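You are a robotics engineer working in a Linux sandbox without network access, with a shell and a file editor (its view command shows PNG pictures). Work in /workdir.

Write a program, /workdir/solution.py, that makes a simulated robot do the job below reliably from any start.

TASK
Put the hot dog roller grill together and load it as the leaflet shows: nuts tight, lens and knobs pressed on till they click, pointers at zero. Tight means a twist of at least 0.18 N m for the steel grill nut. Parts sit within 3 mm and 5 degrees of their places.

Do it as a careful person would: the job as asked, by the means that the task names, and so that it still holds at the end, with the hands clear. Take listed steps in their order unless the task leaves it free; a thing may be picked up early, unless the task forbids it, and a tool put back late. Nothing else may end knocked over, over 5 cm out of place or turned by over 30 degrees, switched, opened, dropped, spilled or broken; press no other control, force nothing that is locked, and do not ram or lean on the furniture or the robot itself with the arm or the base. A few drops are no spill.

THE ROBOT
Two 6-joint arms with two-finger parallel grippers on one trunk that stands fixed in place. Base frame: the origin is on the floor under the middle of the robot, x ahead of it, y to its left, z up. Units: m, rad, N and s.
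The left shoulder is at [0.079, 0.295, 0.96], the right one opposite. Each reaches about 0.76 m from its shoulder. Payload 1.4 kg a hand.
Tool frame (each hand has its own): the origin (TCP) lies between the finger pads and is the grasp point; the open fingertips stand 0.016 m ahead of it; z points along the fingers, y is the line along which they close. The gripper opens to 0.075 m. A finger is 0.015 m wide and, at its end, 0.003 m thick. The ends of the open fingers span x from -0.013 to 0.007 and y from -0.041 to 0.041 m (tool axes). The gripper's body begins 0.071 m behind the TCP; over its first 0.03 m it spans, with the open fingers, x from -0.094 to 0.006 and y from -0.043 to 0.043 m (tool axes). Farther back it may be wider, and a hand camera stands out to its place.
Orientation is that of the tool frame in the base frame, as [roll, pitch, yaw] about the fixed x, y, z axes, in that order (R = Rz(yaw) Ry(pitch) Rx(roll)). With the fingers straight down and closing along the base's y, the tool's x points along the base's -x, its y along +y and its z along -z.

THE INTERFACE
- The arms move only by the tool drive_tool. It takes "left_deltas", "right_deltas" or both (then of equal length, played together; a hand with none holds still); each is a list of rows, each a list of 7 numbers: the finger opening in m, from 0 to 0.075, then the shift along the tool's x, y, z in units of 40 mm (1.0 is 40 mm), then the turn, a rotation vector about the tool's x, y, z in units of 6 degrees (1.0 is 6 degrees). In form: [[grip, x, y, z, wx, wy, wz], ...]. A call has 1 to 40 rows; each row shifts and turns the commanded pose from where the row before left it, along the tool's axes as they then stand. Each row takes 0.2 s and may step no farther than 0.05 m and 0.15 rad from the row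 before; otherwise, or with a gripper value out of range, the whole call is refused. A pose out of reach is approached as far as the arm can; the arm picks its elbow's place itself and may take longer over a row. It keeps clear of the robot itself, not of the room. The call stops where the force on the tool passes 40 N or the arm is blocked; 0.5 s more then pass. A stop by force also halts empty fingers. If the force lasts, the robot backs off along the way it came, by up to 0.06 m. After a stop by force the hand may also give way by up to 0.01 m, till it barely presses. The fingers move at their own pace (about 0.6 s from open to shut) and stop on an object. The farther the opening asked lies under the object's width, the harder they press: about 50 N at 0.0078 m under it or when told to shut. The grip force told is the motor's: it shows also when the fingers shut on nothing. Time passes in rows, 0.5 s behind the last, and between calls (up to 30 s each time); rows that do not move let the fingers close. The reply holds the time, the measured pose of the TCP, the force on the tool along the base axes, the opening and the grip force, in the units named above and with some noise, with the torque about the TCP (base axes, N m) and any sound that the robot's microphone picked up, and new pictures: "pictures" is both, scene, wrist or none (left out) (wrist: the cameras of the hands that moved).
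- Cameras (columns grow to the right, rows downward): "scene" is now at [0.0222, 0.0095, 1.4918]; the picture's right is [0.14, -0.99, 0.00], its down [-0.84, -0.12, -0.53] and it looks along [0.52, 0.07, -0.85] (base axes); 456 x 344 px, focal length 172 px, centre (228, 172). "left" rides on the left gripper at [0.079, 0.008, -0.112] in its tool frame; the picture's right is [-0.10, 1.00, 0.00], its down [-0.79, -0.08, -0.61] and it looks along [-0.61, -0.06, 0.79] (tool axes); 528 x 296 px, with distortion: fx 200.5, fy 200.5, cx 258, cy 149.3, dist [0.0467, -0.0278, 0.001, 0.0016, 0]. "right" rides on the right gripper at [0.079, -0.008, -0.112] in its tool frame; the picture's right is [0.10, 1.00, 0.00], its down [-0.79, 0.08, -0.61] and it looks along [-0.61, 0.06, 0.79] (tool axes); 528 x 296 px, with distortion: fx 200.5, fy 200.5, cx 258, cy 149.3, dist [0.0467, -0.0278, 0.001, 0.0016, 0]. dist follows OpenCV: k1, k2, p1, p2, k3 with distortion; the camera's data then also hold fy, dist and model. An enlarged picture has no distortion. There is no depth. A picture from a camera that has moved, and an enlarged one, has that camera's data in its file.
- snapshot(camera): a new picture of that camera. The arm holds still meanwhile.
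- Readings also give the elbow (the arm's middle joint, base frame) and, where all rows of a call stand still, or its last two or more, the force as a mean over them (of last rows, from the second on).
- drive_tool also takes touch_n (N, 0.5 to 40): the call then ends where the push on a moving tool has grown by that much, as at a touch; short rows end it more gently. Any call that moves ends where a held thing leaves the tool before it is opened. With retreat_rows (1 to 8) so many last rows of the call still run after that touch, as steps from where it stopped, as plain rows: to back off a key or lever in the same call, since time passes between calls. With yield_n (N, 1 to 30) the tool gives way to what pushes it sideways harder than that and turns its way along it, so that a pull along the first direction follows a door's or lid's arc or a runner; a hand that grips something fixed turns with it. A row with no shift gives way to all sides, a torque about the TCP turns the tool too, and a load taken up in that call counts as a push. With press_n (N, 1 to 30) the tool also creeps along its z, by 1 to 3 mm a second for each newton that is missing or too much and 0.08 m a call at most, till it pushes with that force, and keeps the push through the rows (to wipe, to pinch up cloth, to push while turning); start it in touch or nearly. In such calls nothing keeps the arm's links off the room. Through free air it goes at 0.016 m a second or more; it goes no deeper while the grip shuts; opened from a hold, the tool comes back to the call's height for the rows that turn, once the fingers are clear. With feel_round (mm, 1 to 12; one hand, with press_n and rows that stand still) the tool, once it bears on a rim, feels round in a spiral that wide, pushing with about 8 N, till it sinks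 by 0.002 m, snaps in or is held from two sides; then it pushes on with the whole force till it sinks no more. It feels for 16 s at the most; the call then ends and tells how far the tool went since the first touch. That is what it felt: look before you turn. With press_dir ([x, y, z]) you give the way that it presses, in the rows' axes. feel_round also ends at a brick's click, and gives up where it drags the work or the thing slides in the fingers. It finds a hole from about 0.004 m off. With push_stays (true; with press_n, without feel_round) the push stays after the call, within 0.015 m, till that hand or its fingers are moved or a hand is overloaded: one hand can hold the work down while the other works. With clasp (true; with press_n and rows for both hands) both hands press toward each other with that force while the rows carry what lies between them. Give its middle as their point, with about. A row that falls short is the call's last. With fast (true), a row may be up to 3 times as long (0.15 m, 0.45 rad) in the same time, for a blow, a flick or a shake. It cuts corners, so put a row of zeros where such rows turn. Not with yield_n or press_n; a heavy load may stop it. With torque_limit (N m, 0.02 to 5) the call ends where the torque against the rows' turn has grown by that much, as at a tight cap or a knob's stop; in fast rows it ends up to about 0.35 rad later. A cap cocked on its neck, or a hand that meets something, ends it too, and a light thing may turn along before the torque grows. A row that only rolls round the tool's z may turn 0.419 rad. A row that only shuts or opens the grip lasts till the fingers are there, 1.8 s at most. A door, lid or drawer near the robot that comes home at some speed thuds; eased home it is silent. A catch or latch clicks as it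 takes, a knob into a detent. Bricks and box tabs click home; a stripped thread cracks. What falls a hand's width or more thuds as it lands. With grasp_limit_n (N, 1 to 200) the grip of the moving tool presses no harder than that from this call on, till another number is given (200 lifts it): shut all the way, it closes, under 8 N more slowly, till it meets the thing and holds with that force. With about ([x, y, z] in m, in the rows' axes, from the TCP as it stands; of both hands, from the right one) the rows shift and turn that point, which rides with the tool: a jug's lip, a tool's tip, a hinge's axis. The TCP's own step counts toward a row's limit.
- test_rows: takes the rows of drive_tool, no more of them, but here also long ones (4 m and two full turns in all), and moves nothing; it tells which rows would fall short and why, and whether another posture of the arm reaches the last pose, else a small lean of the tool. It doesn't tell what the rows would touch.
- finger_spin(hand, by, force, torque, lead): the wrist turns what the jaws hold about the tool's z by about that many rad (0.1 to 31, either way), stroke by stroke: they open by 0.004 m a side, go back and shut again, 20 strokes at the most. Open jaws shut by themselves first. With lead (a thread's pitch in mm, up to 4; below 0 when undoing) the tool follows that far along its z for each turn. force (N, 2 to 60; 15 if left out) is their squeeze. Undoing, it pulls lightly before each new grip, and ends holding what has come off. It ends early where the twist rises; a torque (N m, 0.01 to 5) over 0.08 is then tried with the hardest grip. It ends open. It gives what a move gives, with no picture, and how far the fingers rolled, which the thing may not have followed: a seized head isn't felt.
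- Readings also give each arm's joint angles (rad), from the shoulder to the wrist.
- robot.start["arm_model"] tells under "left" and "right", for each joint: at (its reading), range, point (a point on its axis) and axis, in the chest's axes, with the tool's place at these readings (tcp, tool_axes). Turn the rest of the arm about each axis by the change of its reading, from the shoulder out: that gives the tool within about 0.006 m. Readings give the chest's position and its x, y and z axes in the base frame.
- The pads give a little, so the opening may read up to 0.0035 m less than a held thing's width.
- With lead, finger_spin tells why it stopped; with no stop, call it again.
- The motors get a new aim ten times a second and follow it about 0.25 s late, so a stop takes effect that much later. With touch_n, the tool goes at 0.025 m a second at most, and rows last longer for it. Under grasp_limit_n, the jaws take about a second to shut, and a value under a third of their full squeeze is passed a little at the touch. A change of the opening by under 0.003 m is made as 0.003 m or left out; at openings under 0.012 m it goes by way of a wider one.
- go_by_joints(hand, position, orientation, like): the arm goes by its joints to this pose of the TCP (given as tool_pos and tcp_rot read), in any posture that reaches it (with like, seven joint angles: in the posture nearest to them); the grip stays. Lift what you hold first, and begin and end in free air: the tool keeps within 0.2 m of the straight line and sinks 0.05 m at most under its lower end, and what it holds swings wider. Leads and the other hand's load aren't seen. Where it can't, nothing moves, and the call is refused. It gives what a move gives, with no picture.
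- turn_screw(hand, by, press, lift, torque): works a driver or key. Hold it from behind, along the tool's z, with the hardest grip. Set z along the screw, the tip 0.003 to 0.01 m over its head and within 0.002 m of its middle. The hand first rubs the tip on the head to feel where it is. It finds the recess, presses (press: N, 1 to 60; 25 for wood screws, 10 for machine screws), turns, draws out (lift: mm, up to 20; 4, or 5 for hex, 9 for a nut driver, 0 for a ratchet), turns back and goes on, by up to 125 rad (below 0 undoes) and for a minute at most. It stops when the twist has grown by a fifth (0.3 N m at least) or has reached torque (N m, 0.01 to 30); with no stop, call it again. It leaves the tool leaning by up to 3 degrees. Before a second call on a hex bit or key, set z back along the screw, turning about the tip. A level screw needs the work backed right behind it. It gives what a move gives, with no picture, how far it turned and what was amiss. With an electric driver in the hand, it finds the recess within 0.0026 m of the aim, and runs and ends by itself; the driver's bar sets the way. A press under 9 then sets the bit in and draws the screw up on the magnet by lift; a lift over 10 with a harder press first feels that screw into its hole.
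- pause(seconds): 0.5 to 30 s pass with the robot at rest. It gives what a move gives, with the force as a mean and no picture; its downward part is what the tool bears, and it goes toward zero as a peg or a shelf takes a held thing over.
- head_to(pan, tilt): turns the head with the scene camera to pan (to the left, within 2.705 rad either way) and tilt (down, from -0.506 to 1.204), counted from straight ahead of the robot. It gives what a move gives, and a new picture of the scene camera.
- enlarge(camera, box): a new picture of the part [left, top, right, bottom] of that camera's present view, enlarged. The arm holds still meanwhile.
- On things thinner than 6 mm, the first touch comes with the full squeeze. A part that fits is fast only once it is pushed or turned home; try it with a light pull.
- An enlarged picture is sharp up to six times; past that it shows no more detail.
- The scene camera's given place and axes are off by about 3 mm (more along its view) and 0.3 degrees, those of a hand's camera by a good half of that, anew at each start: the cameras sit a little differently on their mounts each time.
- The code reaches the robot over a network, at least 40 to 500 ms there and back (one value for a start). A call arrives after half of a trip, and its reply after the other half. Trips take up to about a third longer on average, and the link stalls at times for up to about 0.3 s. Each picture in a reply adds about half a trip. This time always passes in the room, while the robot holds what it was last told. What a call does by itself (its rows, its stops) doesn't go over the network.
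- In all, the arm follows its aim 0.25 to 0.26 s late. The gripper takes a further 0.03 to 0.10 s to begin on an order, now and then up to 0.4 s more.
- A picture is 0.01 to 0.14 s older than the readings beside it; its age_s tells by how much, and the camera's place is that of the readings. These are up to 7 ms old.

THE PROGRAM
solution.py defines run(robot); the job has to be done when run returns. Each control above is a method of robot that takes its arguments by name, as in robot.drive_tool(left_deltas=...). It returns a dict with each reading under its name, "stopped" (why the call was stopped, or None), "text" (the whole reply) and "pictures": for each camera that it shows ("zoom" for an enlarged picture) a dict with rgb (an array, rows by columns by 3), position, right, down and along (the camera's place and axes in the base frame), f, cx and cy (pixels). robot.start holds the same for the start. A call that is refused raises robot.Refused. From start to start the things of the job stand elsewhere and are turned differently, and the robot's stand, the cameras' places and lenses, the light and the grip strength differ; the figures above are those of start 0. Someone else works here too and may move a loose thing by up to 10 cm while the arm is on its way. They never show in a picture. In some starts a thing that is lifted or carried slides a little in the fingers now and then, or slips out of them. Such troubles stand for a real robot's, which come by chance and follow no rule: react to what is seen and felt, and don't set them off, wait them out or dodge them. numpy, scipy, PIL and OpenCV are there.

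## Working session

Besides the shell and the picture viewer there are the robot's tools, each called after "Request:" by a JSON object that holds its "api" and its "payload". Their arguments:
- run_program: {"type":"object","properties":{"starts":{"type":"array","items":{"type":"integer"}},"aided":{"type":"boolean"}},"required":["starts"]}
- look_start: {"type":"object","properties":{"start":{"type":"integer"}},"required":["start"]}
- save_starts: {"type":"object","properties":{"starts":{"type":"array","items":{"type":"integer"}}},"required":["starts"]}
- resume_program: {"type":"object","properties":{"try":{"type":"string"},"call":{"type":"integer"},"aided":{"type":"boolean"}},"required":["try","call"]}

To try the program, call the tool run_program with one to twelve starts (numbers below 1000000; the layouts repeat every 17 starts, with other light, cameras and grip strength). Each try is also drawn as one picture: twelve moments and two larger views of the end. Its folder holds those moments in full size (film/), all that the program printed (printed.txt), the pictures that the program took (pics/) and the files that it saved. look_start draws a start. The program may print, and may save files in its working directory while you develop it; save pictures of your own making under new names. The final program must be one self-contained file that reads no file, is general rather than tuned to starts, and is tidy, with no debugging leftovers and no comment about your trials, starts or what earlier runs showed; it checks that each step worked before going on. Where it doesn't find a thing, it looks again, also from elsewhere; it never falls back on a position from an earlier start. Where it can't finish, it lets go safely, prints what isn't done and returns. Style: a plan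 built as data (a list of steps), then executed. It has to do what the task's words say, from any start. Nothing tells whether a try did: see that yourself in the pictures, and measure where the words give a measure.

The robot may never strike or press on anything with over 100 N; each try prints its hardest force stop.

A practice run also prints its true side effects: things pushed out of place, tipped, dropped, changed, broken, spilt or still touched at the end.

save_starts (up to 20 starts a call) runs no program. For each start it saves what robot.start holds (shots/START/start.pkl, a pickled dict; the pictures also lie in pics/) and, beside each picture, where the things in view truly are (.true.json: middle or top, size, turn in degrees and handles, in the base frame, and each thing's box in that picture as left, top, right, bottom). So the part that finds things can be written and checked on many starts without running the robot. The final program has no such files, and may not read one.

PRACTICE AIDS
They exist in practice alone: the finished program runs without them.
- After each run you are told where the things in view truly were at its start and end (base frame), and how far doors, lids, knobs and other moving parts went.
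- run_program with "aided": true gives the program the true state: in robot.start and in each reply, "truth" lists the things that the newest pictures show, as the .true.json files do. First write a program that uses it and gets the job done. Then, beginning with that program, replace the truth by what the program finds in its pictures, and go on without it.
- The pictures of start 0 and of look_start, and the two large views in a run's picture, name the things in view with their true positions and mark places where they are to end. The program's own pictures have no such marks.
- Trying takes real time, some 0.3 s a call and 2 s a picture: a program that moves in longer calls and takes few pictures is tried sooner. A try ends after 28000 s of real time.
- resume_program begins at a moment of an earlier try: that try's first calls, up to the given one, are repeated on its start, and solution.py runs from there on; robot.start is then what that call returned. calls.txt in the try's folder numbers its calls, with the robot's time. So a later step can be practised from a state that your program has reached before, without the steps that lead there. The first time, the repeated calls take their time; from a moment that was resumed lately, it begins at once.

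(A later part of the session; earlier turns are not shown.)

```bash
cd /workdir && cat src/f_kinds.py src/g_arm.py src/h_head.py
```

```text
# ---------------------------------------------------------------- the kinds of parts, and finding them

TABLE_Z = 0.74
GRILL, LEAFLET = grill_shape(), leaflet_shape()

# Ranges of brightness, green to red and blue to red, each as a multiple of the table's.
BLACK = (0.05, 0.62), (1.02, 1.5), (1.22, 2.6)
STEEL = (0.55, 2.0), (0.9, 1.5), (1.15, 2.3)
MEAT = (0.85, 2.0), (0.45, 0.82), (0.15, 0.8)
AMBER = (0.95, 2.0), (0.68, 1.1), (0.0, 0.7)


def pinches(xs, y, z, depth, tilts, yaws=(0,)):
    """Grasps at points along a part's x, with the fingers depth below z (mm, degrees)."""
    x, yaw, tilt = grid(xs, yaws, tilts)
    return pinch((x, y, z), yaw, tilt, depth)


def rolls(angles):
    return (turn(EZ, [[0], [np.pi]]) @ turn(EX, np.asarray(angles) * DEG)).reshape(-1, 4, 4)


def twists(yaws, leans):
    yaw, lean = grid(yaws, leans)
    return turn(EZ, yaw * DEG) @ turn(EX, lean * DEG)


def catches(length, width, outward, top=()):
    """Points (x, y, z) where a fingertip can catch a rectangle, and the way (x, y) that it then moves them, if fixed."""
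    sides = [(x * length, j * width, 6, 0, j) for x in np.arange(-0.8, 0.9, 0.2) for j in SIGNS]
    ends = [(j * length, y * width, 6, j, 0) for y in ((-0.6, 0, 0.6) if width > 30 else [0]) for j in SIGNS]
    tops = [(x * length, 0, z, 0, 0) for x in (-0.72, 0.72) for z in top]
    return np.array(sides + ends + tops) * (MM, MM, MM, outward, outward)


@dataclass(eq=False)
class Kind:
    """A kind of part. Sizes are in mm, angles in degrees, forces in N."""
    name: str
    count: int
    shape: Shape
    colour: tuple
    face: tuple  # half the length and width of the face that shows from above, and its height
    period: float  # the turn about the upright after which it looks the same; 0 if it is round
    holds: np.ndarray  # poses of the tool on it
    twins: np.ndarray  # turns that leave it the same
    width: float  # between the fingers
    play: float  # room between each finger and the part as they come
    entry: float  # how high over its place it first meets the grill
    weight: float
    proud: float = 0  # how high over its place it rests until it is fastened
    squeeze: float = 200
    unguided: bool = False  # nothing on the grill sets its place along its length
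    stand: Shape = None  # what it is laid out on
    rest: float = 0  # height of its origin over the table, as it is laid out
    twists: np.ndarray = field(default_factory=lambda: np.eye(4)[None])  # turns that closing fingers may give it
    catches: np.ndarray = ()

    def lying(self):
        """The height (m) of its origin as it rests on the bare table."""
        return -np.concatenate(self.shape.corners)[:, 2].min()


TILTS = np.r_[-30:10:10, 10:46:5]
ALL_ROUND = turn(EZ, np.arange(0, 360, 10) * DEG)
PAN = Kind("drip pan", 1, pan_shape(), BLACK, face=(86, 65, 16), period=180,
           holds=np.r_[pinches(np.arange(-75, 76, 15), -64.25, 16, 9.5, TILTS, (0, 180)),
                       turn(EZ, 90 * DEG) @ pinches(np.arange(-54, 55, 18), -85.25, 16, 9.5, TILTS, (0, 180))],
           twins=rolls([0]), width=2, play=10, entry=40, weight=1.4, unguided=True,
           twists=twists((0, -12, 12), (0, 8, 16)), catches=catches(84, 63, 1))
ROLLER = Kind("roller", 5, roller_shape(), STEEL, face=(88, 11, 0), period=180,
              holds=pinches((-32, -24), 0, 0, 7, TILTS), twins=rolls(np.arange(-48, 49, 6)), width=22, play=7,
              entry=17, weight=1.3, stand=rack_shape(), rest=20)
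COVER = Kind("axle cover", 2, cover_shape(), BLACK, face=(76, 20, 8), period=180,
             holds=pinches(np.arange(-68, 65, 8), 0, 12, 8.5, TILTS), twins=rolls([0]), width=40, play=16, entry=26,
             weight=0.8, twists=twists(np.arange(-30, 31, 6), [0]), catches=catches(76, 20, -1, [COVER_HEIGHT]))
NUT = Kind("nut", 2, nut_shape(), STEEL, face=(14, 14, 15), period=0, holds=pinches([0], 0, 12, 6, TILTS),
           twins=ALL_ROUND, width=29.5, play=7, entry=14, weight=0.4, proud=6)
LENS = Kind("lens", 1, lens_shape(), AMBER, face=(10, 10, 9), period=0, holds=pinches([0], 0, 6, 2.5, TILTS),
            twins=ALL_ROUND, width=21, play=7, entry=9, weight=0.05, proud=1)
KNOB = Kind("knob", 2, knob_shape(), BLACK, face=(15, 15, 12), period=0,
            holds=pinches([0], 0, 12, 7, TILTS, np.arange(0, 360, 10)), twins=np.eye(4)[None], width=29.5, play=7,
            entry=12, weight=0.15, proud=1.5)
GUARD = Kind("splash guard", 1, guard_shape(), STEEL, face=(90, 4, 71), period=180,
             holds=pinches(np.arange(-70, 71, 10), 0, 76, 13, TILTS), twins=rolls([0]), width=6, play=12, entry=30,
             weight=1.0, stand=holder_shape(), rest=4)
WIENER = Kind("wiener", 4, wiener_shape(), MEAT, face=(73, 10, 0), period=180,
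              holds=pinches((-40, -20, -10), 0, 0, 5, TILTS), twins=rolls(np.arange(-42, 43, 6)), width=20, play=6,
              entry=2, weight=0.45, squeeze=4, unguided=True, stand=tray_shape(), rest=16)
KINDS = PAN, WIENER, COVER, ROLLER, NUT, KNOB, LENS, GUARD


def nearest_twin(kind, T, near):
    """Among the poses at which a thing looks as it does at T, the nearest to another pose."""
    return T @ kind.twins[norm(offset(T @ kind.twins, near)[:, 3:]).argmin()]


def colour_mask(view, colour):
    rgb = cv2.blur(view.rgb, (3, 3)).astype(np.float32) + 1
    traits = np.dstack([rgb[..., 0], rgb[..., 1] / rgb[..., 0], rgb[..., 2] / rgb[..., 0]])
    wood = (rgb[..., 0] > 90) & (np.abs(traits[..., 1:] - (0.76, 0.48)) < 0.11).all(axis=2)
    low, high = np.array(colour).T * np.median(traits[wood], axis=0)
    return cv2.GaussianBlur(((traits > low) & (traits < high)).all(axis=2).astype(np.float32), (0, 0), 2)


def propose(kind, view, spots, screens):
    """For each spot that it may rest on, the pose at which the kind's colour and edges fit best, and how well."""
    mask = colour_mask(view, kind.colour)
    length, width, height = kind.face
    tops = spots[::2] + (kind.rest + height) * MM * EZ
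    for pixel in view.project(tops[view.hidden(tops, screens)]).astype(int).tolist():
        cv2.circle(mask, pixel, 4, 0.4, -1)
    face = np.c_[tuple(grid(np.linspace(-0.8, 0.8, 5) * (length - 3), np.array([-0.5, 0.5]) * width, [height]))] * MM

    def tint(poses, probes):
        u, v = np.clip(np.rint(view.project(apply(poses, probes))), 0, view.size - 1).astype(int).T
        return mask[v, u].mean(axis=0)

    poses = shifted(pose(p=spots), kind.rest * MM * EZ)
    poses = poses[tint(poses, face * (10 / length, 1, 1)) > 0.35]
    blocks = np.unique(poses[:, :2, 3] // 0.15, axis=0, return_inverse=True)[1].ravel()
    turns = turn(EZ, np.arange(0, kind.period or 1, 3) * DEG)
    scores = np.zeros((len(turns), len(poses)))
    for score, T in zip(scores, turns):
        tints = tint(poses @ T, face)
        for block in np.unique(blocks[tints > 0.55]):
            chosen = (blocks == block) & (tints > 0.55)
            edges = rate_poses(kind.shape, poses[chosen] @ T, [view], reach=3, spacing=length / 6)
            score[chosen] = edges * np.sqrt(tints[chosen])
    return poses @ turns[scores.argmax(axis=0)], scores.max(axis=0)


def covered(kind, T, spots):
    """Which spots on the table lie under a thing of this kind at T, or close to it."""
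    return (np.abs(apply(inv(T), spots)[:, :2]) < np.add(kind.face[:2], 14) * MM).all(axis=1)


def pointed(view, T):
    """The pose of a knob, turned to where its white pointer shows."""
    poses = T @ turn(EZ, np.arange(0, 360, 3) * DEG)
    pointer = np.c_[tuple(grid(np.arange(4, 12), (-1, 0, 1), [22]))] * MM
    return poses[view.sample(view.image[..., 0], view.project(apply(poses, pointer))).mean(axis=1).argmax()]


def search(kind, view, spots, screens, count, stands=()):
    """The poses of up to count things of the kind at some of the spots. Those in a row or a known stand are likelier."""
    poses, scores = propose(kind, view, spots, screens)
    found = []
    for _ in range(count + 7 if kind.stand else count + 4):
        if np.any(scores > 0.2):
            T, score = poses[scores.argmax()], scores.max()
            scores[covered(kind, T, poses[:, :3, 3])] = 0
            T = pointed(view, T) if kind is KNOB else T
            fit = locate(kind.shape, T, resting(kind, T, 4, 2), [view], screens, samples=600)
            found.append((fit.share * score ** 0.5 * (fit.count > 15), fit.T))
    if kind.stand:
        row = stands or [T for rating, T in found if rating > 0.3]
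        mates = [sum(in_row(T, other) for other in row) for _, T in found]
        found = [(rating + (0.08 if n > max(mates) / 2 else -0.04), T) for (rating, T), n in zip(found, mates)]
    return [T for rating, T in sorted(found, key=lambda f: -f[0])[:count] if rating > 0.28]


def in_row(T, other):
    """Whether two long things lie side by side, as in one stand."""
    between = inv(T) @ other
    return abs(between[0, 3]) < 0.018 and abs(between[1, 3]) < 0.215 and abs(between[1, 0]) < 0.09


def resting(kind, T, shift_mm, turn_deg):
    """Covariance of the pose of a thing that lies on the table or in its stand."""
    turned = turn_deg if kind.period else 2 * turn_deg if kind is KNOB else 0.01
    return spread((shift_mm, shift_mm, 0.4), (2.5 if kind is GUARD else 0.3, 0.3, turned), T)


# ---------------------------------------------------------------- an arm, and what is known of its true pose

class Trouble(Exception):
    """A step went wrong in a way that another try may mend."""


class Arm:
    """Moves one arm. A Kalman filter keeps the errors of its readings, of its camera's seat and of its grasp."""

    JOINTS, PLAY, BASE, MOUNT, GRIP = (slice(i, i + 6) for i in range(0, 30, 6))
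    PLAY_SPREAD = np.array([0.1, 0.12, 0.15, 0.2, 0.2, 0.2]) * DEG
    BACKLASH = 0.12 * DEG
    MOST_LEAD = np.repeat((0.015, 2 * DEG), 3)

    def __init__(self, robot, side):
        self.robot, self.side = robot, side
        self.x, self.P = np.zeros(30), np.zeros((30, 30))
        self.P[self.JOINTS, self.JOINTS] = np.diag(np.array([0.8, 1.2, 1.5, 2.5, 2.5, 2.5]) * DEG) ** 2
        self.P[self.PLAY, self.PLAY] = np.diag(self.PLAY_SPREAD) ** 2
        self.P[self.BASE, self.BASE] = spread(5, 0.6)
        self.P[self.MOUNT, self.MOUNT] = spread(2.2, 0.25)
        self.reading = self.aim = self.read(robot.start)
        self.q, self.lash, self.lead = inverse(side, self.reading)[0], 0.0, np.zeros(6)
        self.sounds = ""
        self.note(robot.start)
        self.wide = View(robot.start["pictures"][side])
        self.mount = inv(self.reading) @ self.wide.camera
        self.opening, self.held, self.grip, self.calibrated = 0.075, None, np.eye(4), False

    # -- what it knows

    def read(self, reply):
        return pose(Rotation.from_euler("xyz", reply[self.side + "_tcp_rot"]).as_matrix(),
                    reply[self.side + "_tool_pos"])

    def note(self, reply):
        """Take in the readings of a reply."""
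        self.reply, self.reading = reply, self.read(reply)
        self.width, self.squeeze = (reply[self.side + key] for key in ("_gripper_width", "_gripper_force"))
        self.sounds += str(reply.get("heard", ""))
        self.force, self.moment = (np.array(reply[self.side + key]) for key in ("_contact_force", "_moment"))
        q = inverse(self.side, self.reading)[0]
        self.lash = np.clip(self.lash - (q[0] - self.q[0]), -self.BACKLASH, self.BACKLASH)
        kept = np.exp(-0.015 - norm(q - self.q) / (60 * DEG))
        scale = np.ones(30)
        scale[self.PLAY] = kept
        self.q, self.x, self.P = q, self.x * scale, self.P * np.outer(scale, scale)
        self.P[self.PLAY, self.PLAY] += np.diag(self.PLAY_SPREAD) ** 2 * (1 - kept ** 2)

    def base(self, x):
        return nudged(at(*shoulder(self.side)), x[..., self.BASE]) @ at(*-shoulder(self.side))

    def tool(self, x=None):
        x = self.x if x is None else x
        q = self.q + x[..., self.JOINTS] + x[..., self.PLAY] + self.lash * np.eye(6)[0]
        return self.base(x) @ forward(self.side, q)

    def camera(self, x=None):
        x = self.x if x is None else x
        return self.tool(x) @ nudged(self.mount, x[..., self.MOUNT])

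    def in_hand(self, x=None):
        return nudged(self.grip, (self.x if x is None else x)[..., self.GRIP])

    def load(self, x=None):
        return self.tool(x) @ self.in_hand(x)

    def shape(self):
        return Shape().add(arm_shape(self.side, self.q + self.x[self.JOINTS], self.width), self.base(self.x))

    def set_grip(self, grip, covariance):
        self.grip, self.x[self.GRIP], self.P[self.GRIP], self.P[:, self.GRIP] = grip, 0, 0, 0
        self.P[self.GRIP, self.GRIP] = covariance

    def solve(self, T):
        """The readings of the joints at which the tool truly lies at T, and the room left in the arm's range."""
        q, true_room = inverse(self.side, inv(self.base(self.x)) @ T)
        q = q - self.x[self.JOINTS] - self.x[self.PLAY]
        stretch = (UPPER_ARM + FOREARM) * (1 - np.cos((q[..., 2] - ELBOW_ZERO).clip(0) / 2))
        room = np.minimum(stretch, 0.1 * np.minimum(q - JOINT_MIN, JOINT_MAX - q).min(axis=-1))
        return q, np.minimum(room, true_room)

    # -- what it sees

    def view(self, points, most=4.0):
        self.wide.camera = self.camera()
        reply = self.robot.enlarge(camera=self.side, box=zoom_box(self.wide, points, most))
        return View(reply["pictures"]["zoom"], self.camera())

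    def twist_about(self, point):
        """The torque on the tool about the upright through a point."""
        return (self.moment + np.cross(self.tool()[:3, 3] - point, self.force))[2]

    def observe(self, shape, place, views, slack, screens=(), least=0.4, riding=True, **search):
        """Fit a shape whose pose is place(state) to views, and learn from where it lies. Returns the fit or None."""
        start, camera = self.x.copy(), self.camera()

        def seen(x):
            x = x + np.r_[np.zeros((1, 30)), 1e-6 * np.eye(30)]
            T = np.broadcast_to(camera @ inv(self.camera(x)) @ place(x) if riding else place(x), (31, 4, 4))
            H = offset(T[0], T[1:]).T / 1e-6
            return T[0], H, H @ self.P @ H.T + slack

        prior, H, S = seen(start)
        fit = locate(shape, prior, S, views, screens, **search)
        if fit.share < least or fit.count < 12:
            return None
        for _ in range(3):
            T, H, S = seen(self.x)
            gain = self.P @ H.T @ np.linalg.inv(S)
            self.x = start + gain @ (offset(T, fit.T) + H @ (self.x - start))
        self.P = self.P - gain @ (S - np.linalg.inv(np.linalg.inv(fit.covariance) + 1e-3 * np.linalg.inv(S))) @ gain.T
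        if riding:
            fit.T = self.camera() @ inv(camera) @ fit.T
            for view in views:
                view.camera = self.camera()
        return fit

    # -- how it moves

    def drive(self, aims, **options):
        """Send the aim through the given poses. Raises Trouble where the robot stops or the load is gone."""
        poses = [self.aim]
        for aim in aims:
            way = offset(poses[-1], aim)
            count = int(max(norm(way[:3]) / 0.045, norm(way[3:]) / 0.145)) + 1
            poses += list(nudged(poses[-1], np.outer(np.arange(1, count + 1) / count, way)))
        for i in range(0, len(poses) - 1, 40):
            part = np.array(poses[i:i + 41])
            steps = offset(np.eye(4), inv(part[:-1]) @ part[1:]) / np.repeat((0.04, 6 * DEG), 3)
            rows = np.c_[np.full(len(steps), self.opening), steps].tolist()
            self.note(self.robot.drive_tool(**{self.side + "_deltas": rows}, **options))
            self.aim = part[-1]
            if self.reply["stopped"]:
                self.aim, self.lead = self.reading, np.zeros(6)
                raise Trouble(self.reply["stopped"])
            if self.held and not self.grips(self.held.kind):
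                raise Trouble(f"the {self.held.kind.name} is loose in the fingers")

    def heard_snap(self):
        return "snap" in self.sounds or "click" in self.sounds

    def grips(self, kind):
        return max(0.8, kind.width - 5) < self.width / MM < kind.width + 4 and self.squeeze > 1

    def swing(self, path, pace=0.025):
        """Go through the given joint angles, starting and ending gently."""
        path = np.array([inverse(self.side, self.aim)[0], *[q + self.give(q) for q in path]])
        fine = np.concatenate([np.linspace(a, b, 30) for a, b in zip(path, path[1:])])
        poses = forward(self.side, fine)
        steps = offset(poses[:-1], poses[1:])
        run = np.r_[0, np.cumsum(np.maximum(norm(steps[:, :3]) / pace, norm(steps[:, 3:]) / (4 * pace)) + 1e-9)]
        speeds = np.arange(int(run[-1]) + 5) + 1.0
        speeds = np.minimum(3, np.minimum(speeds, speeds[::-1]))
        marks = np.cumsum(speeds) / speeds.sum() * run[-1]
        self.lead = np.zeros(6)
        self.drive(forward(self.side, np.array([np.interp(marks, run, joint) for joint in fine.T]).T))

    def aim_for(self, T, push=(0, 0, 0)):
        """The aim that brings the tool to T, bears its load and presses with push, as the joints are soft."""
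        q = self.solve(T)[0]
        ahead = q[0] - self.q[0] - self.lash
        q[0] += self.BACKLASH * np.sign(ahead) if abs(ahead) > 0.03 * DEG else -self.lash
        give = self.give(q, np.r_[push, 0, 0, 0])
        q = inverse(self.side, nudged(forward(self.side, q), self.lead))[0] + give
        return forward(self.side, np.clip(q, JOINT_MIN, JOINT_MAX))

    def give(self, q, wrench=np.zeros(6)):
        """How far the joints give way to the load and to a force and torque that the tool exerts."""
        if self.held:
            lift = self.held.kind.weight * EZ
            wrench = wrench + np.r_[lift, np.cross(forward(self.side, q)[:3, :3] @ self.in_hand()[:3, 3], lift)]
        return jacobian(self.side, q).T @ wrench / JOINT_STIFFNESS

    def move(self, T, pace=0.012, push=(0, 0, 0)):
        """Take the tool straight to T. Returns the nudge by which it misses T."""
        way = offset(self.aim, self.aim_for(T, push))
        count = int(max(norm(way[:3]) / pace, norm(way[3:]) / (5 * pace))) + 1
        self.drive(nudged(self.aim, np.outer(np.arange(1, count + 1) / count, way)))
        return offset(self.tool(), T)

    def follow(self, opening, poses, push=(0, 0, 0), **options):
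        """Set the fingers, then take the tool through the poses. Returns the nudge by which it misses the last."""
        self.opening = opening
        self.drive([self.aim, *[self.aim_for(T, push) for T in poses]], **options)
        return offset(self.tool(), poses[-1])

    def above(self, T, height):
        """The pose of the tool that high over T, drawn in toward the shoulder where the arm is too short for it."""
        T = shifted(T, height * unit(EZ - T[2, 1] * T[:3, 1]))
        inward = unit((shoulder(self.side) - T[:3, 3]) * (1, 1, 0))
        return shifted(T, np.clip(0.004 - self.solve(T)[1], 0, 0.3 * height) * inward)

    def settle(self, T, sideways=1.0, upward=1.5, turned=0.6, tries=6):
        """Take the tool to T and correct it until it rests there within so many mm and degrees."""
        for _ in range(tries):
            miss = self.move(T)
            if norm(miss[:2]) < sideways * MM and abs(miss[2]) < upward * MM and norm(miss[3:]) < turned * DEG:
                return True
            self.correct(miss)
        return False

    def correct(self, miss, gain=0.7):
        """Let the aim lead by more, where the tool falls short of its goal."""
        self.lead = (self.lead + gain * miss.clip(-0.012, 0.012)).clip(-self.MOST_LEAD, self.MOST_LEAD)

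    def relax(self):
        """Stop pushing: aim at where the tool is."""
        self.lead = np.zeros(6)
        way = offset(self.aim, forward(self.side, self.q + self.give(self.q)))
        self.drive(nudged(self.aim, np.outer((0.3, 0.6, 0.85, 1), way)))

    def jaws(self, opening, **options):
        self.opening = float(np.clip(opening, 0, 0.075))
        self.drive(self.aim[None], **options)


# ---------------------------------------------------------------- the head camera

class Head:
    """The scene camera. Its pictures define the frame of the work, levelled by the grill."""

    def __init__(self, robot):
        self.robot, self.fix = robot, np.eye(4)
        self.wide = View(robot.start["pictures"]["scene"])

    def take(self, picture):
        return View(picture, camera_pose(picture) @ self.fix)

    def face(self, point):
        d = point - self.wide.camera[:3, 3]
        reply = self.robot.head_to(pan=float(np.arctan2(d[1], d[0])),
                                   tilt=float(min(np.arctan2(-d[2], norm(d[:2])), 1.2)))
        self.wide = self.take(reply["pictures"]["scene"])

    def view(self, points):
        if self.wide.holds(self.wide.project(points), 0).mean() < 0.7:
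            self.face(points.mean(axis=0))
        return self.take(self.robot.enlarge(camera="scene", box=zoom_box(self.wide, points, 6))["pictures"]["zoom"])

    def tiles(self, leaflet):
        """Enlarged pictures of the table before and beside the leaflet."""
        square = np.c_[tuple(grid((-0.16, 0, 0.16), (-0.17, 0, 0.17), [0]))]
        return [self.view(apply(leaflet, square + (x, y, 0))) for y in (-0.45, -0.15, 0.15, 0.45) for x in (-0.24, 0.04)]

    def find_leaflet(self, grill):
        """The pose of the leaflet, which stands behind the grill."""
        behind = grill @ at(x=0.12)
        view = self.view(padded(apply(behind, LEAFLET.corners[0]), 0.03))
        return locate(LEAFLET, behind, spread((15, 10, 0.2), (0.1, 0.1, 4), behind), [view], [(GRILL, grill, 0)]).T

    def find_grill(self):
        """The pose of the grill. Where it doesn't show, the head turns to other parts of the table."""
        for point in ((0.55, 0, TABLE_Z), (0.45, -0.35, TABLE_Z), (0.45, 0.35, TABLE_Z)):
            self.face(point)
            grill = self.spot_grill(self.wide)
            if grill is not None:
                return grill
        raise Trouble("the grill is not to be seen")

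    def spot_grill(self, wide):
        """The pose of the grill at the first red patch that its edges fit, or None."""
        red, green, blue = np.moveaxis(wide.rgb.astype(float) + 1, -1, 0)
        mask = cv2.morphologyEx((red > 2.3 * green).astype(np.uint8), cv2.MORPH_CLOSE, np.ones((5, 5)))
        _, _, stats, centres = cv2.connectedComponentsWithStats(mask)
        for i in 1 + np.argsort(-stats[1:, cv2.CC_STAT_AREA])[:3]:
            middle = wide.at_height(centres[i], TABLE_Z + 0.04)
            view = self.view(padded(middle, 0.2))
            x, y = grid(*[np.arange(-0.07, 0.071, 0.005)] * 2)
            best = []
            for yaw in np.arctan2(middle[1], middle[0]) + np.arange(-90, 91, 3) * DEG:
                poses = at(middle[0] + x, middle[1] + y, TABLE_Z) @ turn(EZ, yaw)
                score = rate_poses(GRILL, poses, [view], reach=3, spacing=25)
                best.append((score.max(), poses[score.argmax()]))
            fits = [locate(GRILL, T, spread((5, 5, 4), (0.3, 0.3, 2)), [view])
                    for _, T in sorted(best, key=lambda b: -b[0])[:3]]
            fit = max(fits, key=lambda f: f.share)
            if fit.share > 0.45:
                view = self.view(apply(fit.T, np.concatenate(GRILL.corners)))
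                T = refine(GRILL, fit.T, [view], level(fit.T, TABLE_Z), spread((5, 5, 4), (0.3, 0.3, 2))).T
                change = level(T, TABLE_Z) @ inv(T)
                self.fix = self.fix @ inv(view.camera) @ change @ view.camera
                self.wide.camera = change @ self.wide.camera
                return level(T, TABLE_Z)
        return None
```

```bash
cd /workdir && cat src/i_scene.py
```

```text
# ---------------------------------------------------------------- the scene

NEIGHBOURS = neighbours_shape()


@dataclass(eq=False)
class Thing:
    kind: Kind
    T: np.ndarray
    doubt: np.ndarray  # covariance of T
    placed: bool = False
    astray: bool = False  # it lies on the grill, but not as it should
    misses: int = 0  # how often a hand has not found it where it seemed to be

    def opening(self):
        """The opening (mm) at which the fingers come down around it."""
        return self.kind.width + (5 if self.astray else 2 * self.kind.play)


class Scene:
    """Where everything is believed to be."""

    def __init__(self, grill, leaflet):
        self.grill, self.leaflet, self.things, self.mistakes = grill, leaflet, [], []
        self.fixtures = [(LEAFLET, leaflet), (NEIGHBOURS, leaflet)]

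    def loose(self, kind):
        """The things of a kind that are still to be placed; one that has gone astray comes before all others."""
        things = [thing for thing in self.things if thing.kind is kind and not thing.placed]
        return [thing for thing in things if thing.astray] or things

    def move_grill(self, T):
        for thing in self.things:
            if thing.placed or thing.astray:
                thing.T = T @ inv(self.grill) @ thing.T
        self.grill = T

    def solids(self, but=()):
        things = [(thing.kind.shape, thing.T) for thing in self.things if thing not in but]
        return [(GRILL, self.grill), *self.fixtures, *things]

    @contextmanager
    def supposing(self, thing, T, *shapes):
        """For a while, the thing lies at T and further shapes are in the way."""
        before = thing.T, self.fixtures
        thing.T, self.fixtures = T, self.fixtures + [(shape, np.eye(4)) for shape in shapes]
        try:
            yield
        finally:
            thing.T, self.fixtures = before

    def gap(self, points, most, but=()):
        """For each set of points, its least distance from the table and from all that stands on it."""
        flat = points.reshape(-1, 3)
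        gaps = np.minimum(flat[:, 2] - TABLE_Z + MM, most)
        for shape, T in self.solids(but):
            corners = apply(T, np.concatenate(shape.corners))
            near = np.flatnonzero(flat[:, 2] < corners[:, 2].max() + most)
            gaps[near] = np.minimum(gaps[near], shape.gap(apply(inv(T), flat[near]), most))
        return gaps.reshape(points.shape[:-1]).min(axis=-1, initial=most)

    def room(self, thing, poses, most):
        """The room beside a thing at each of many poses on the table."""
        return self.gap(apply(shifted(poses, most * EZ), thing.kind.shape.surface()), most, [thing])

    def clearance(self, arm, q, opening, most=0.008, but=()):
        """The room around the arm and what it holds, at each set of joint readings."""
        elbow, wrist, tool = (arm.base(arm.x) @ T for T in links(arm.side, q + arm.x[arm.JOINTS] + arm.x[arm.PLAY]))
        parts = [(apply(tool, finger_points(opening)), 0), (apply(tool, body_points(opening)), 0.008),
                 (np.linspace(elbow[:, :3, 3], wrist[:, :3, 3], 6, axis=1), 0.045)]
        if arm.held and arm.held not in but:
            parts.append((apply(tool @ arm.in_hand(), arm.held.kind.shape.surface()), 0))
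        return np.min([self.gap(points, most + bulk, [arm.held, *but]) - bulk for points, bulk in parts], axis=0)

    def spots(self, but=()):
        """Points on the table, 3 mm apart, where nothing known stands."""
        x, y = np.arange(-0.338, 0.19, 0.003), np.arange(-0.53, 0.53, 0.003)
        spots = apply(self.leaflet, np.c_[tuple(grid(x, y, [0]))])
        for shape, T in self.solids()[:2]:
            spots = spots[shape.gap(apply(inv(T), spots + 0.02 * EZ), 0.01) > 0.005]
        for T in self.mistakes:
            spots = spots[norm((spots - T[:3, 3])[:, :2]) > 0.008]
        for thing in self.things:
            spots = spots if thing in but else spots[~covered(thing.kind, thing.T, spots)]
        return spots

    def places(self, thing, near):
        """Poses on the table, around a point, at which a thing would lie clear of all else."""
        x, y, yaw = grid(*[np.arange(-0.18, 0.181, 0.015)] * 2, np.arange(0, thing.kind.period or 1, 15) * DEG)
        places = at(x + near[0], y + near[1], TABLE_Z + thing.kind.lying()) @ turn(EZ, yaw)
        places = places[(inv(self.leaflet) @ places)[:, 0, 3] > thing.kind.face[0] * MM - 0.34]
        corners = apply(shifted(places, 0.008 * EZ), np.concatenate(thing.kind.shape.corners)[:8])
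        places = places[self.gap(corners, 0.008, [thing]) > 0.006]
        return places[self.room(thing, places, 0.008) > 0.006]


# ---------------------------------------------------------------- planning

def route(scene, arm, goal):
    """A way in joint space to the goal that draws the arm up and in as far as it needs to stay clear."""
    ends = np.array([arm.q, goal])
    drawn_in = (READY - ends) * (0, 1, 1, 1, 1, 0)
    best = None
    for shares in itertools.product((0, 0.2, 0.45, 0.8), repeat=2):
        if best and sum(shares) > best[0]:
            continue
        path = np.array([ends[0], *(ends + drawn_in * np.array(shares)[:, None]), ends[1]])
        q = np.concatenate([np.linspace(a, b, n, endpoint=False) for a, b, n in zip(path, path[1:], (4, 22, 4))])
        tools = forward(arm.side, np.r_[ends, q])[:, :3, 3]
        wanted = np.minimum(0.035, 0.004 + 0.3 * norm(tools[2:, None] - tools[:2]).min(axis=1))
        short = (wanted - scene.clearance(arm, q, max(arm.opening, arm.width), 0.035)).clip(0)
        cost = sum(shares) + ((short / 0.005) ** 2).sum()
        if not best or cost < best[0]:
            best = cost, path[1:]
    return best[1]


def rate_tools(scene, arm, tools, opening, lift, but=(), least=3, brushing=np.inf):
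    """The cost of bringing the open hand down to each of many poses; infinite out of reach.

    The arm has to have least mm of its range left; brushing is the cost of a finger's touching something.
    """
    flat = tools.reshape(-1, 4, 4)
    q, room = arm.solve(flat)
    room = np.minimum(room, arm.solve(shifted(flat, lift * MM * EZ))[1] + 0.003) / MM
    costs = np.full(len(flat), np.inf)
    rows = np.flatnonzero(room > least)
    for part in np.array_split(rows, len(rows) // 300 + 1) if len(rows) else ():
        clear = scene.clearance(arm, q[part], opening * MM, but=but) / MM
        costs[part] = 0.1 * (6 - clear).clip(0) ** 2 + np.where(clear > 0.3, 0, brushing) + 25 / room[part]
    return costs.reshape(tools.shape[:-2])


def lean(tools):
    """How far (degrees) the line between the fingers is from level."""
    return np.abs(np.arcsin(tools[..., 2, 1].clip(-1, 1))) / DEG


def cheapest(tools, costs):
    """For each hold (the last axis of costs), its best pose of the tool and the cost of that."""
    tools, costs = tools.reshape(-1, *tools.shape[-3:]), costs.reshape(-1, costs.shape[-1])
    best = costs.argmin(axis=0), np.arange(costs.shape[1])
    return tools[best], costs[best]


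def rate_drops(scene, arm, thing, home, holds, **limits):
    """For each hold, the best pose of the tool with the thing at home, and its cost."""
    kind, held = thing.kind, arm.held
    tools = home @ kind.twins[:, None] @ holds
    with scene.supposing(thing, home):
        arm.held = None
        costs = rate_tools(scene, arm, tools, kind.width + 5, kind.entry + 8, **limits)
        arm.held = held
    return cheapest(tools, costs + (lean(tools) / 25) ** 2)


def rate_picks(scene, arm, thing, holds):
    """For each hold, the best pose of the tool on the thing where it lies, and its cost."""
    kind = thing.kind
    pads = pose(p=apply(holds, [(0, 0, 0.01)])[:, 0])
    gripped = thing.T @ kind.twins[:, None, None] @ pads @ kind.twists[:, None] @ inv(pads)
    tools = gripped @ holds
    costs = rate_tools(scene, arm, tools, thing.opening(), 20) + (lean(tools) / 20) ** 2
    costs += (norm(offset(np.eye(4), kind.twists))[:, None] / (15 * DEG)) ** 2
    twisted = np.isfinite(costs) & (norm(offset(np.eye(4), kind.twists)) > DEG)[:, None]
    costs[twisted] += np.where(scene.room(thing, gripped[twisted], 5 * MM) > 0, 0, np.inf)
    return cheapest(tools, costs)


def short_of_middle(holds):
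    """How far each hold lies from the middle of the thing, toward the side from which the hand comes."""
    return np.einsum("ij,ij->i", holds[:, :3, 3], unit(holds[:, :3, 0] * (1, 1, 0)))


def rate_holds(holds):
    """Holds near the middle of a thing and from above are the surer ones."""
    return (short_of_middle(holds) / 0.04) ** 2 + (np.arccos(-holds[:, 2, 2]) / (35 * DEG)) ** 2


@dataclass
class Choice:
    """The holds among which an arm may choose, and what each costs."""
    arm: Arm
    holds: np.ndarray
    costs: np.ndarray

    def best(self, count, outer=False):
        """The cheapest holds; with outer, those that leave room for a second hand come first."""
        order = np.argsort(self.costs - 100 * outer * short_of_middle(self.holds))
        order = order[:min(count, np.isfinite(self.costs).sum())]
        return Choice(self.arm, self.holds[order], self.costs[order])

    def reach(self, kind, poses):
        """For each pose of a thing, the room that is left in the arm's range at the easiest of the holds."""
        return np.array([self.arm.solve(T @ kind.twins[:, None] @ self.holds)[1].max() for T in poses])


@dataclass
class Grasp:
    arm: Arm
    thing: Thing
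    hold: np.ndarray
    tool: np.ndarray
    cost: float


@dataclass
class Relay:
    """One hand takes a thing as it can and brings it to a place, where the next takes it as it should."""
    first: Grasp
    tool: np.ndarray
    second: Choice
    in_air: bool
    cost: float


@dataclass
class Pull:
    """A shut fingertip comes down at the tool pose start and draws a thing along by the shift way, to the pose end."""
    arm: Arm
    thing: Thing
    start: np.ndarray
    way: np.ndarray
    push: float
    end: np.ndarray
    cost: float


def least(plans):
    """The cheapest of the plans that can be carried out, or None."""
    return min([plan for plan in plans if plan and np.isfinite(plan.cost)], key=lambda plan: plan.cost, default=None)


def final_holds(scene, arm, thing, home):
    """The holds with which an arm can put a thing at home."""
    holds = thing.kind.holds
    return Choice(arm, holds, rate_holds(holds) + rate_drops(scene, arm, thing, home, holds)[1]).best(160)


def plan_grasp(scene, thing, choice):
    if not len(choice.holds):
        return None
    tools, costs = rate_picks(scene, choice.arm, thing, choice.holds)
    i = (costs + choice.costs).argmin()
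    return least([Grasp(choice.arm, thing, choice.holds[i], tools[i], costs[i] + choice.costs[i])])


def plan_relay(scene, giver, thing, second, in_air):
    """The best way to set a thing down elsewhere on the table, or to pass it from hand to hand in the air."""
    kind = thing.kind
    if not len(second.holds) or (giver is second.arm if in_air else kind.stand):
        return None
    first = Choice(giver, kind.holds, rate_picks(scene, giver, thing, kind.holds)[1] + rate_holds(kind.holds))
    first, taker = first.best(12 if in_air else 40, in_air), second.best(20, in_air)
    if not len(first.holds):
        return None
    x, y, yaw = grid((0.34, 0.4), (-0.06, 0, 0.06), (-20, 0, 20))
    places = at(x, y, TABLE_Z + 0.18) @ turn(EZ, (90 + yaw) * DEG) if in_air else scene.places(thing, thing.T[:, 3])
    reach = np.minimum(first.reach(kind, places), taker.reach(kind, places))
    order = np.argsort(norm(places[:, :2, 3] - thing.T[:2, 3]) - 15 * np.minimum(reach, 0.03))
    relays = []
    for place in places[order[reach[order] > 0.004][:40]]:
        tools, costs = rate_drops(scene, giver, thing, place, first.holds)
        for i in np.argsort(costs + first.costs)[:4 if in_air else 1]:
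            if np.isfinite(costs[i]):
                hand = [arm_shape(giver.side, inverse(giver.side, tools[i])[0], kind.width * MM)] * in_air
                with scene.supposing(thing, place, *hand):
                    grasp = plan_grasp(scene, thing, taker)
                if grasp:
                    grasp, cost = plan_grasp(scene, thing, Choice(giver, first.holds[[i]], first.costs[[i]])), grasp.cost
                    relays.append(Relay(grasp, tools[i], second, in_air, first.costs[i] + costs[i] + cost))
        if len(relays) > 11:
            break
    return least(relays)


def fingertip_poses(arm, point, tilts, rolls):
    """Poses of the shut hand, tilted away from the shoulder, with its lowest corner on a point; and their costs."""
    side, tilt, roll = grid((-25, 0, 25), tilts, rolls)
    toward = np.arctan2(*(point - shoulder(arm.side))[1::-1])
    tools = turn(EZ, toward + side * DEG) @ FINGERS_DOWN @ turn(EY, -tilt * DEG) @ turn(EZ, roll * DEG)
    corners = apply(tools, finger_points(0)[:20])
    lowest = corners[np.arange(len(tools)), corners[..., 2].argmin(axis=1)]
    return shifted(tools, point - lowest), (tilt / 45) ** 4 + (side / 40) ** 2


def drawn(T, catch, way, radius):
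    """The poses that a thing passes as it slides on the table, caught at a point of its own and drawn along way."""
    poses, step = [T], way / 8
    for _ in range(8):
        r = T[:3, :3] @ catch
        shift = (radius ** 2 * step + (r @ step) * r) / (radius ** 2 + r @ r)
        T = nudged(T, np.r_[shift, np.cross(r, shift) / radius ** 2])
        poses.append(T)
    return np.array(poses)


def ways_to_draw(arm, thing):
    """Where a fingertip comes down, its way, how hard it presses on top (0 at an edge) and the poses that result."""
    kind, radius = thing.kind, 0.62 * np.hypot(*thing.kind.face[:2]) * MM
    for (*catch, x, y), slant, far in itertools.product(kind.catches, (-15, 0, 15), (0.02, 0.035, 0.05, 0.07, 0.1)):
        point, inward = apply(thing.T, catch), thing.T[:3, :3] @ (x, y, 0)
        way = far * apply(turn(EZ, slant * DEG), inward if x or y else unit((shoulder(arm.side) - point) * (1, 1, 0)))
        poses = drawn(thing.T, np.multiply(catch, (1, 1, 0)), way, radius)
        if not (x or y):
            yield point, way, 4, poses
        elif poses[-1, :3, :3] @ (x, y, 0) @ way > np.cos(30 * DEG) * far:
            yield point - 0.01 * unit(way), way + 0.008 * unit(way), 0, poses


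def plan_pull(scene, arm, thing, final):
    """The pull after which a thing is best to take, or else the one that brings it nearest."""
    kind, options, pulls = thing.kind, [], []
    anyhow = Choice(arm, kind.holds, rate_holds(kind.holds) + 10)
    tilted = Choice(arm, kind.holds, np.abs(np.arccos(-kind.holds[:, 2, 2]) - 35 * DEG)).best(30)
    for point, way, push, poses in ways_to_draw(arm, thing):
        reach = [min(choice.reach(kind, poses[-1:])[0], 0.025) for choice in (final, tilted) if len(choice.holds)]
        options.append((10 * norm(way) + 3 * push - np.mean(reach) * 150, point, way, push, poses))
    for cost, point, way, push, poses in sorted(options, key=lambda option: option[0]):
        room = scene.room(thing, poses[1:], 5 * MM).min()
        if room < min(MM, scene.room(thing, poses[:1], 5 * MM)[0]):
            continue
        tools, costs = fingertip_poses(arm, point, np.arange(20, 66, 5), (-90, -60, 0, 60, 90))
        for shift in (0 * way, way):
            costs = costs + rate_tools(scene, arm, shifted(tools, shift), 0, 15, [thing], 1.5) / 4
        if np.isfinite(costs.min()):
            with scene.supposing(thing, poses[-1]):
                grasp = plan_grasp(scene, thing, final) or plan_grasp(scene, thing, anyhow)
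            cost += costs.min() - room / (3 * MM) + (grasp.cost if grasp else 40) / 2
            pulls.append(Pull(arm, thing, tools[costs.argmin()], way, push, poses[-1], cost))
        if len(pulls) == 16:
            break
    return least(pulls)


def plan_fetch(scene, arms, things, home, lenience):
    """The next thing to do to get one of the things into a hand that can put it at home."""
    finals = [final_holds(scene, arm, things[0], home) for arm in arms]
    allowed = min(final.costs.min(initial=np.inf) for final in finals) + lenience
    grasp = least(plan_grasp(scene, thing, final) for thing in things for final in finals)
    if grasp and grasp.cost < allowed + 8:
        return grasp
    if things[0].astray:
        return grasp
    ways = list(itertools.product(things, arms, finals))
    relay = least(plan_relay(scene, arm, thing, final, False) for thing, arm, final in ways)
    if not relay and not grasp:
        relay = least(plan_relay(scene, arm, thing, final, True) for thing, arm, final in ways)
    if relay and relay.cost < allowed + 20:
        return relay
    return least(plan_pull(scene, arm, thing, final) for thing, arm, final in ways if arm is final.arm) or grasp or relay


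def plan_press(scene, arm, thing, top):
    """The pose at which an arm's shut fingertips best press on the top of a thing."""
    tools, costs = fingertip_poses(arm, top, (15, 20, 25), [0])
    costs = costs * 10 + rate_tools(scene, arm, tools, 0, 20, [thing]) + 3 * (not arm.calibrated)
    return Grasp(arm, thing, None, tools[costs.argmin()], costs.min() + norm(arm.tool()[:3, 3] - top))


def plan_strokes(scene, arm, nut):
    """The longest clockwise stroke about a nut's axis that the hand can make, as poses of the tool."""
    tilt, yaw = np.arange(10, 41, 5), np.arange(56, -57, -8)
    toward = np.arctan2(*(nut.T[:3, 3] - shoulder(arm.side))[1::-1]) / DEG
    tools = at(*nut.T[:3, 3]) @ pinch((0, 0, 12), toward + yaw, tilt[:, None], 5)
    able = np.isfinite(rate_tools(scene, arm, tools, 50, 10, [nut], 9))
    runs = [list(run) for row in zip(tools, able) for ok, run in itertools.groupby(zip(*row), lambda p: p[1]) if ok]
    return np.array([tool for tool, _ in max(runs, key=len, default=[])])
```

```bash
cd /workdir && sed -n 1,270p src/j_job.py
```

```text
# ---------------------------------------------------------------- looking for things with the head

class Lookout:
    """Builds the scene from the head's pictures, and keeps it up to date."""

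    def __init__(self, robot):
        self.robot, self.head, self.scene = robot, Head(robot), None
        self.arms = [Arm(robot, side) for side in SIDES]

    def travel(self, arm, q):
        """Swing an arm to the given joint angles, with the other one out of its way."""
        for other in self.arms:
            if other is not arm and not other.held and min(norm(other.q - PARKED), norm(other.q - RAISED)) > 0.2:
                other.swing(route(self.scene, other, PARKED), 0.035)
        arm.swing(route(self.scene, arm, q), 0.025 if arm.held else 0.035)

    def bulk(self):
        """The parts of the robot, as screens for the head's views."""
        return [(shape, np.eye(4), 0.008) for shape in (CHEST, *[arm.shape() for arm in self.arms])]

    def head_screens(self):
        placed = [(thing.kind.shape, thing.T) for thing in self.scene.things if thing.placed]
        return [(shape, T, 0.002) for shape, T in self.scene.solids()[:2] + placed] + self.bulk()

    def clear_view(self, points):
        """Take the arms out of the head's way."""
        for arm in self.arms:
            postures = arm.q, PARKED, RAISED
            hidden = [arm_shape(arm.side, q).hides(self.head.wide.camera[:3, 3], points, 0.01).mean() for q in postures]
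            best = np.argmin(np.add(hidden, (0, 0.01, 0.02)))
            if best:
                self.travel(arm, postures[best])

    def panorama(self):
        self.clear_view(self.scene.spots()[::37])
        return stitch(self.head.tiles(self.scene.leaflet), self.scene.leaflet, (-0.42, 0.24), (-0.6, 0.6))

    def survey(self):
        """Find the grill and all the parts."""
        for arm in self.arms:
            arm.swing([PARKED], 0.035)
        grill = self.head.find_grill()
        self.scene = Scene(grill, self.head.find_leaflet(grill))
        view, screens = self.panorama(), self.head_screens()
        for kind in KINDS:
            for T in search(kind, view, self.scene.spots(), screens, kind.count):
                self.scene.things.append(Thing(kind, T, resting(kind, T, 2.5, 1.5)))
                self.scene.fixtures += [(kind.stand, level(T, T[2, 3]))] if kind.stand else []

    def sight(self, kind, view, spots, screens):
        """Add to the scene a thing of the kind that a view shows at one of the spots. Returns it, or None."""
        stands = [place for shape, place in self.scene.fixtures if shape is kind.stand]
        for T in search(kind, view, spots, screens, 1, stands):
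            thing = Thing(kind, T, resting(kind, T, 3, 2))
            if stands and not any(in_row(T, place) for place in stands):
                ray = T[:3, 3] - view.camera[:3, 3]
                lower = ray * (kind.lying() - kind.rest * MM) / ray[2]
                thing.T = shifted(T, lower)
                thing.doubt[:3, :3] += 0.3 * np.outer(lower, lower)
            self.scene.things.append(thing)
            return thing
        return None

    def find_again(self, thing):
        """Look for a thing near where it was. If it isn't there, it is lost until a wider search finds it."""
        scene, middle = self.scene, level(thing.T, TABLE_Z)[:3, 3]
        self.clear_view(padded(middle, 0.1))
        scene.things.remove(thing)
        scene.mistakes += [thing.T] * (thing.misses > 2)
        spots = scene.spots()
        found = self.sight(thing.kind, self.head.view(padded(middle, 0.2)), spots[norm(spots - middle) < 0.15],
                           self.head_screens())
        if found and norm(offset(thing.T, found.T)[:2]) < 0.008:
            found.misses = thing.misses

    def overview(self):
        """The head's view of the grill, with its camera set right by the grill's edges."""
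        grill = self.scene.grill
        view = self.head.view(padded(apply(grill, np.concatenate(GRILL.corners)), 0.01))
        view.screens = self.bulk()
        parts = [(thing.kind.shape, thing.T, MM) for thing in self.scene.things if thing.placed]
        fit = locate(GRILL, grill, spread(2, 0.3), [view], parts, enough=0.45)
        if fit.share < 0.25 and fit.count > 60:
            raise Trouble("the grill isn't where it was")
        view.camera = grill @ inv(fit.T) @ view.camera
        return view

    def follow_grill(self):
        """Find the grill again, if it has been moved."""
        try:
            self.overview()
        except Trouble:
            grill = self.scene.grill
            self.clear_view(padded(grill[:3, 3], 0.15))
            view = self.head.view(padded(grill[:3, 3], 0.25))
            fit = locate(GRILL, grill, spread((50, 50, 0.5), (0.1, 0.1, 8)), [view], self.bulk(), samples=12000)
            if fit.share > 0.35:
                self.scene.move_grill(level(fit.T, TABLE_Z))


# ---------------------------------------------------------------- handling things

class Hands(Lookout):
    """Takes things up and puts them down, guided by the hands' cameras."""

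    def __init__(self, robot):
        super().__init__(robot)
        self.thing = None  # the one that is being fetched or carried

    def travel_to(self, arm, tool):
        self.travel(arm, arm.solve(tool)[0])

    def hover(self, arm, target, tilt, roll, far):
        """Point the open hand at a target from about so far, tilted away from the shoulder and rolled (degrees)."""
        toward = np.arctan2(*(target - shoulder(arm.side))[1::-1])
        more, back = grid(np.arange(0, 31, 5), np.arange(0, 0.3, 0.03))
        tools = (at(*target) @ turn(EZ, toward) @ FINGERS_DOWN @ turn(EY, -(tilt + more) * DEG)
                 @ turn(EZ, roll * DEG) @ at(z=-far - back))
        q, room = arm.solve(tools)
        able = (room > 0.01) & (self.scene.clearance(arm, q, 0.075, 0.05) > 0.045)
        if able.any():
            arm.opening = 0.075
            self.travel(arm, q[np.where(able, more / 200 + back, np.inf).argmin()])

    # -- looking with the hands

    def screens(self, arm, but=()):
        """All that may hide something from a hand's camera, except for the given things and shapes."""
        near = [(hand_shape(arm.width), arm.tool())] + ([(arm.held.kind.shape, arm.load())] if arm.held else [])
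        return ([(shape, T, 2 * MM) for shape, T in near if shape not in but]
                + [(shape, T, 0.5 * MM) for shape, T in self.scene.solids([arm.held, *but]) if shape not in but])

    def see_grill(self, arm, view, **search):
        fit = arm.observe(GRILL, lambda x: self.scene.grill, [view], spread(0.1, 0.03), self.screens(arm, [GRILL]),
                          0.35, **search)
        if not fit:
            self.overview()
        return fit

    def calibrate(self, arm):
        """Learn where the hand's camera sits, and how the arm's readings differ from its true pose."""
        if arm.calibrated:
            return
        target, fits = apply(self.scene.grill, (-0.02, 0, 0.05)), []
        for stance in ((25, 0, 0.22), (40, 60, 0.15), (25, -60, 0.15)):
            self.hover(arm, target, *stance)
            if not any(fits):
                view = arm.view(apply(arm.tool(), finger_points(arm.width)[:70]), 2)
                arm.observe(finger_outlines(arm.width), arm.tool, [view], spread(0.3, 0.2))
                self.see_grill(arm, arm.view(padded(target, 0.25)), samples=5000)
            fits.append(self.see_grill(arm, arm.view(apply(self.scene.grill, np.concatenate(GRILL.corners)))))
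        if not any(fits):
            raise Trouble(f"the {arm.side} hand's camera doesn't make out the grill")
        arm.calibrated = True

    def see_thing(self, arm, thing):
        kind = thing.kind
        view = arm.view(padded(apply(thing.T, kind.shape.surface()), 0.012))
        fit = arm.observe(kind.shape, lambda x: thing.T, [view], thing.doubt, self.screens(arm, [thing]), 0.3)
        if not fit:
            thing.misses += 1
            raise Trouble(f"the {kind.name} isn't where it was")
        thing.T = fit.T

    def see_held(self, arm, view=None):
        """Look how the load sits in the fingers, where it may have slid."""
        kind = arm.held.kind
        view = view or arm.view(padded(apply(arm.load(), kind.shape.surface()), 0.008))
        screens = [screen for screen in self.screens(arm) if screen[0] is not kind.shape]
        for slide in (1, 2.5):
            arm.P[arm.GRIP, arm.GRIP] += spread((2, 0, 2), (0, 2.5 if kind.period else 1.5, 0)) * slide ** 2
            if arm.observe(kind.shape, arm.load, [view], spread(0.05, 0.03), screens, 0.28, enough=0.9):
                break

    def see_from_above(self, arm):
        """Let the head tell where the load is along its length, which the hand's camera sees end on."""
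        along = np.r_[0.0015 * arm.in_hand()[:3, 0], 0, 0, 0]
        arm.P[arm.GRIP, arm.GRIP] += np.outer(along, along)
        arm.observe(arm.held.kind.shape, arm.load, [self.overview()], spread(0.6, 0.4), riding=False)

    def aim_at(self, arm, goal):
        """Look at the load and at the grill around its goal."""
        view = arm.view(padded(apply(np.array([arm.load(), goal]), arm.held.kind.shape.surface()), 0.025))
        self.see_held(arm, view)
        self.see_grill(arm, view)

    def find(self, kind):
        """The loose things of a kind. If none is known, the head searches the table, and then the hands do."""
        scene = self.scene
        if not scene.loose(kind):
            self.sight(kind, self.panorama(), scene.spots(), self.head_screens())
        for (y, x), arm in itertools.product(itertools.product((0.12, 0.36), (-0.25, -0.02)), self.arms):
            if not scene.loose(kind):
                target = apply(scene.leaflet, (x, SIDES[arm.side] * y, 0))
                self.calibrate(arm)
                self.hover(arm, target, 15, 0, 0.25)
                view, spots = arm.view(padded(target, 0.18)), scene.spots()
                self.sight(kind, view, spots[view.holds(view.project(spots), 20)], self.screens(arm))
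        if not scene.loose(kind):
            raise Trouble(f"no {kind.name} is to be seen")
        return scene.loose(kind)

    # -- getting hold of a thing

    def fetch(self, kind, home):
        """Get a thing of the kind into a hand that can put it at home. Returns that arm."""
        for done in range(10):
            plan = plan_fetch(self.scene, self.arms, self.find(kind), home, 2 * done)
            if not plan:
                break
            arms = [plan.first.arm, plan.second.arm] if isinstance(plan, Relay) else [plan.arm]
            if all(arm.calibrated for arm in arms):
                {Grasp: self.pick, Relay: self.relay, Pull: self.pull}[type(plan)](plan)
            for arm in arms:
                self.calibrate(arm)
            if arms[-1].held:
                return arms[-1]
        raise Trouble(f"no hand gets hold of the {kind.name}")

    def pull(self, pull):
        arm, thing = pull.arm, pull.thing
        self.thing, on_thing, arm.opening = thing, inv(thing.T) @ pull.start, 0
        self.travel_to(arm, arm.above(pull.start, 0.04))
        self.see_thing(arm, thing)
        start = thing.T @ on_thing
        arm.settle(arm.above(start, 0.016), 2, 3, 2, 3)
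        arm.settle(start, 2.5, 2, 3, 2)
        for share in (0.33, 0.67, 1):
            miss = arm.move(shifted(start, share * pull.way), 0.005, push=-pull.push * EZ)
            arm.correct(miss * (1, 1, 1, 0, 0, 0), 0.5)
        arm.move(shifted(start, pull.way), 0.005)
        arm.relax()
        arm.move(shifted(arm.tool(), 0.03 * EZ - 0.004 * unit(pull.way)))
        thing.T = pull.end
        self.find_again(thing)

    def pick(self, grasp, giver=None):
        arm, thing, kind = grasp.arm, grasp.thing, grasp.thing.kind
        self.thing, on_thing, arm.opening = thing, inv(thing.T) @ grasp.tool, thing.opening() * MM
        self.travel_to(arm, arm.above(grasp.tool, 0.045))
        self.see_thing(arm, thing)
        tool = thing.T @ on_thing
        arm.correct(arm.move(arm.above(tool, 0.02)))
        arm.settle(tool, 1.5, 1.2, 1.0, 4)
        miss = offset(np.eye(4), inv(tool) @ arm.tool()) * (1, 0, 1, 0, 1, 0)
        if norm(miss[:3]) > 0.006:
            raise Trouble(f"the fingers don't get down to the {kind.name}")
        arm.jaws(0, grasp_limit_n=kind.squeeze)
        if not arm.grips(kind):
            thing.misses += 2
            raise Trouble(f"the fingers missed the {kind.name}")
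        if giver:
            self.release(giver)
        arm.held, arm.lead = thing, np.zeros(6)
        arm.set_grip(inv(grasp.hold @ nudged(np.eye(4), miss)), spread((1, 0.6, 1), (1.5, 2, 1.5)))
        if giver:
            self.travel(giver, PARKED)
        arm.move(arm.above(arm.tool(), 0.035 + thing.astray * kind.entry * MM / 2), 0.008)
        thing.astray = False
        self.see_held(arm)

    def relay(self, relay):
        giver, thing = relay.first.arm, relay.first.thing
        self.pick(relay.first)
        if not relay.in_air:
            return self.set_down(giver, relay.tool @ inv(relay.first.hold))
        self.travel_to(giver, relay.tool)
        self.see_held(giver)
        thing.doubt = spread(3, 1.5)
        with self.scene.supposing(thing, giver.load(), giver.shape()):
```

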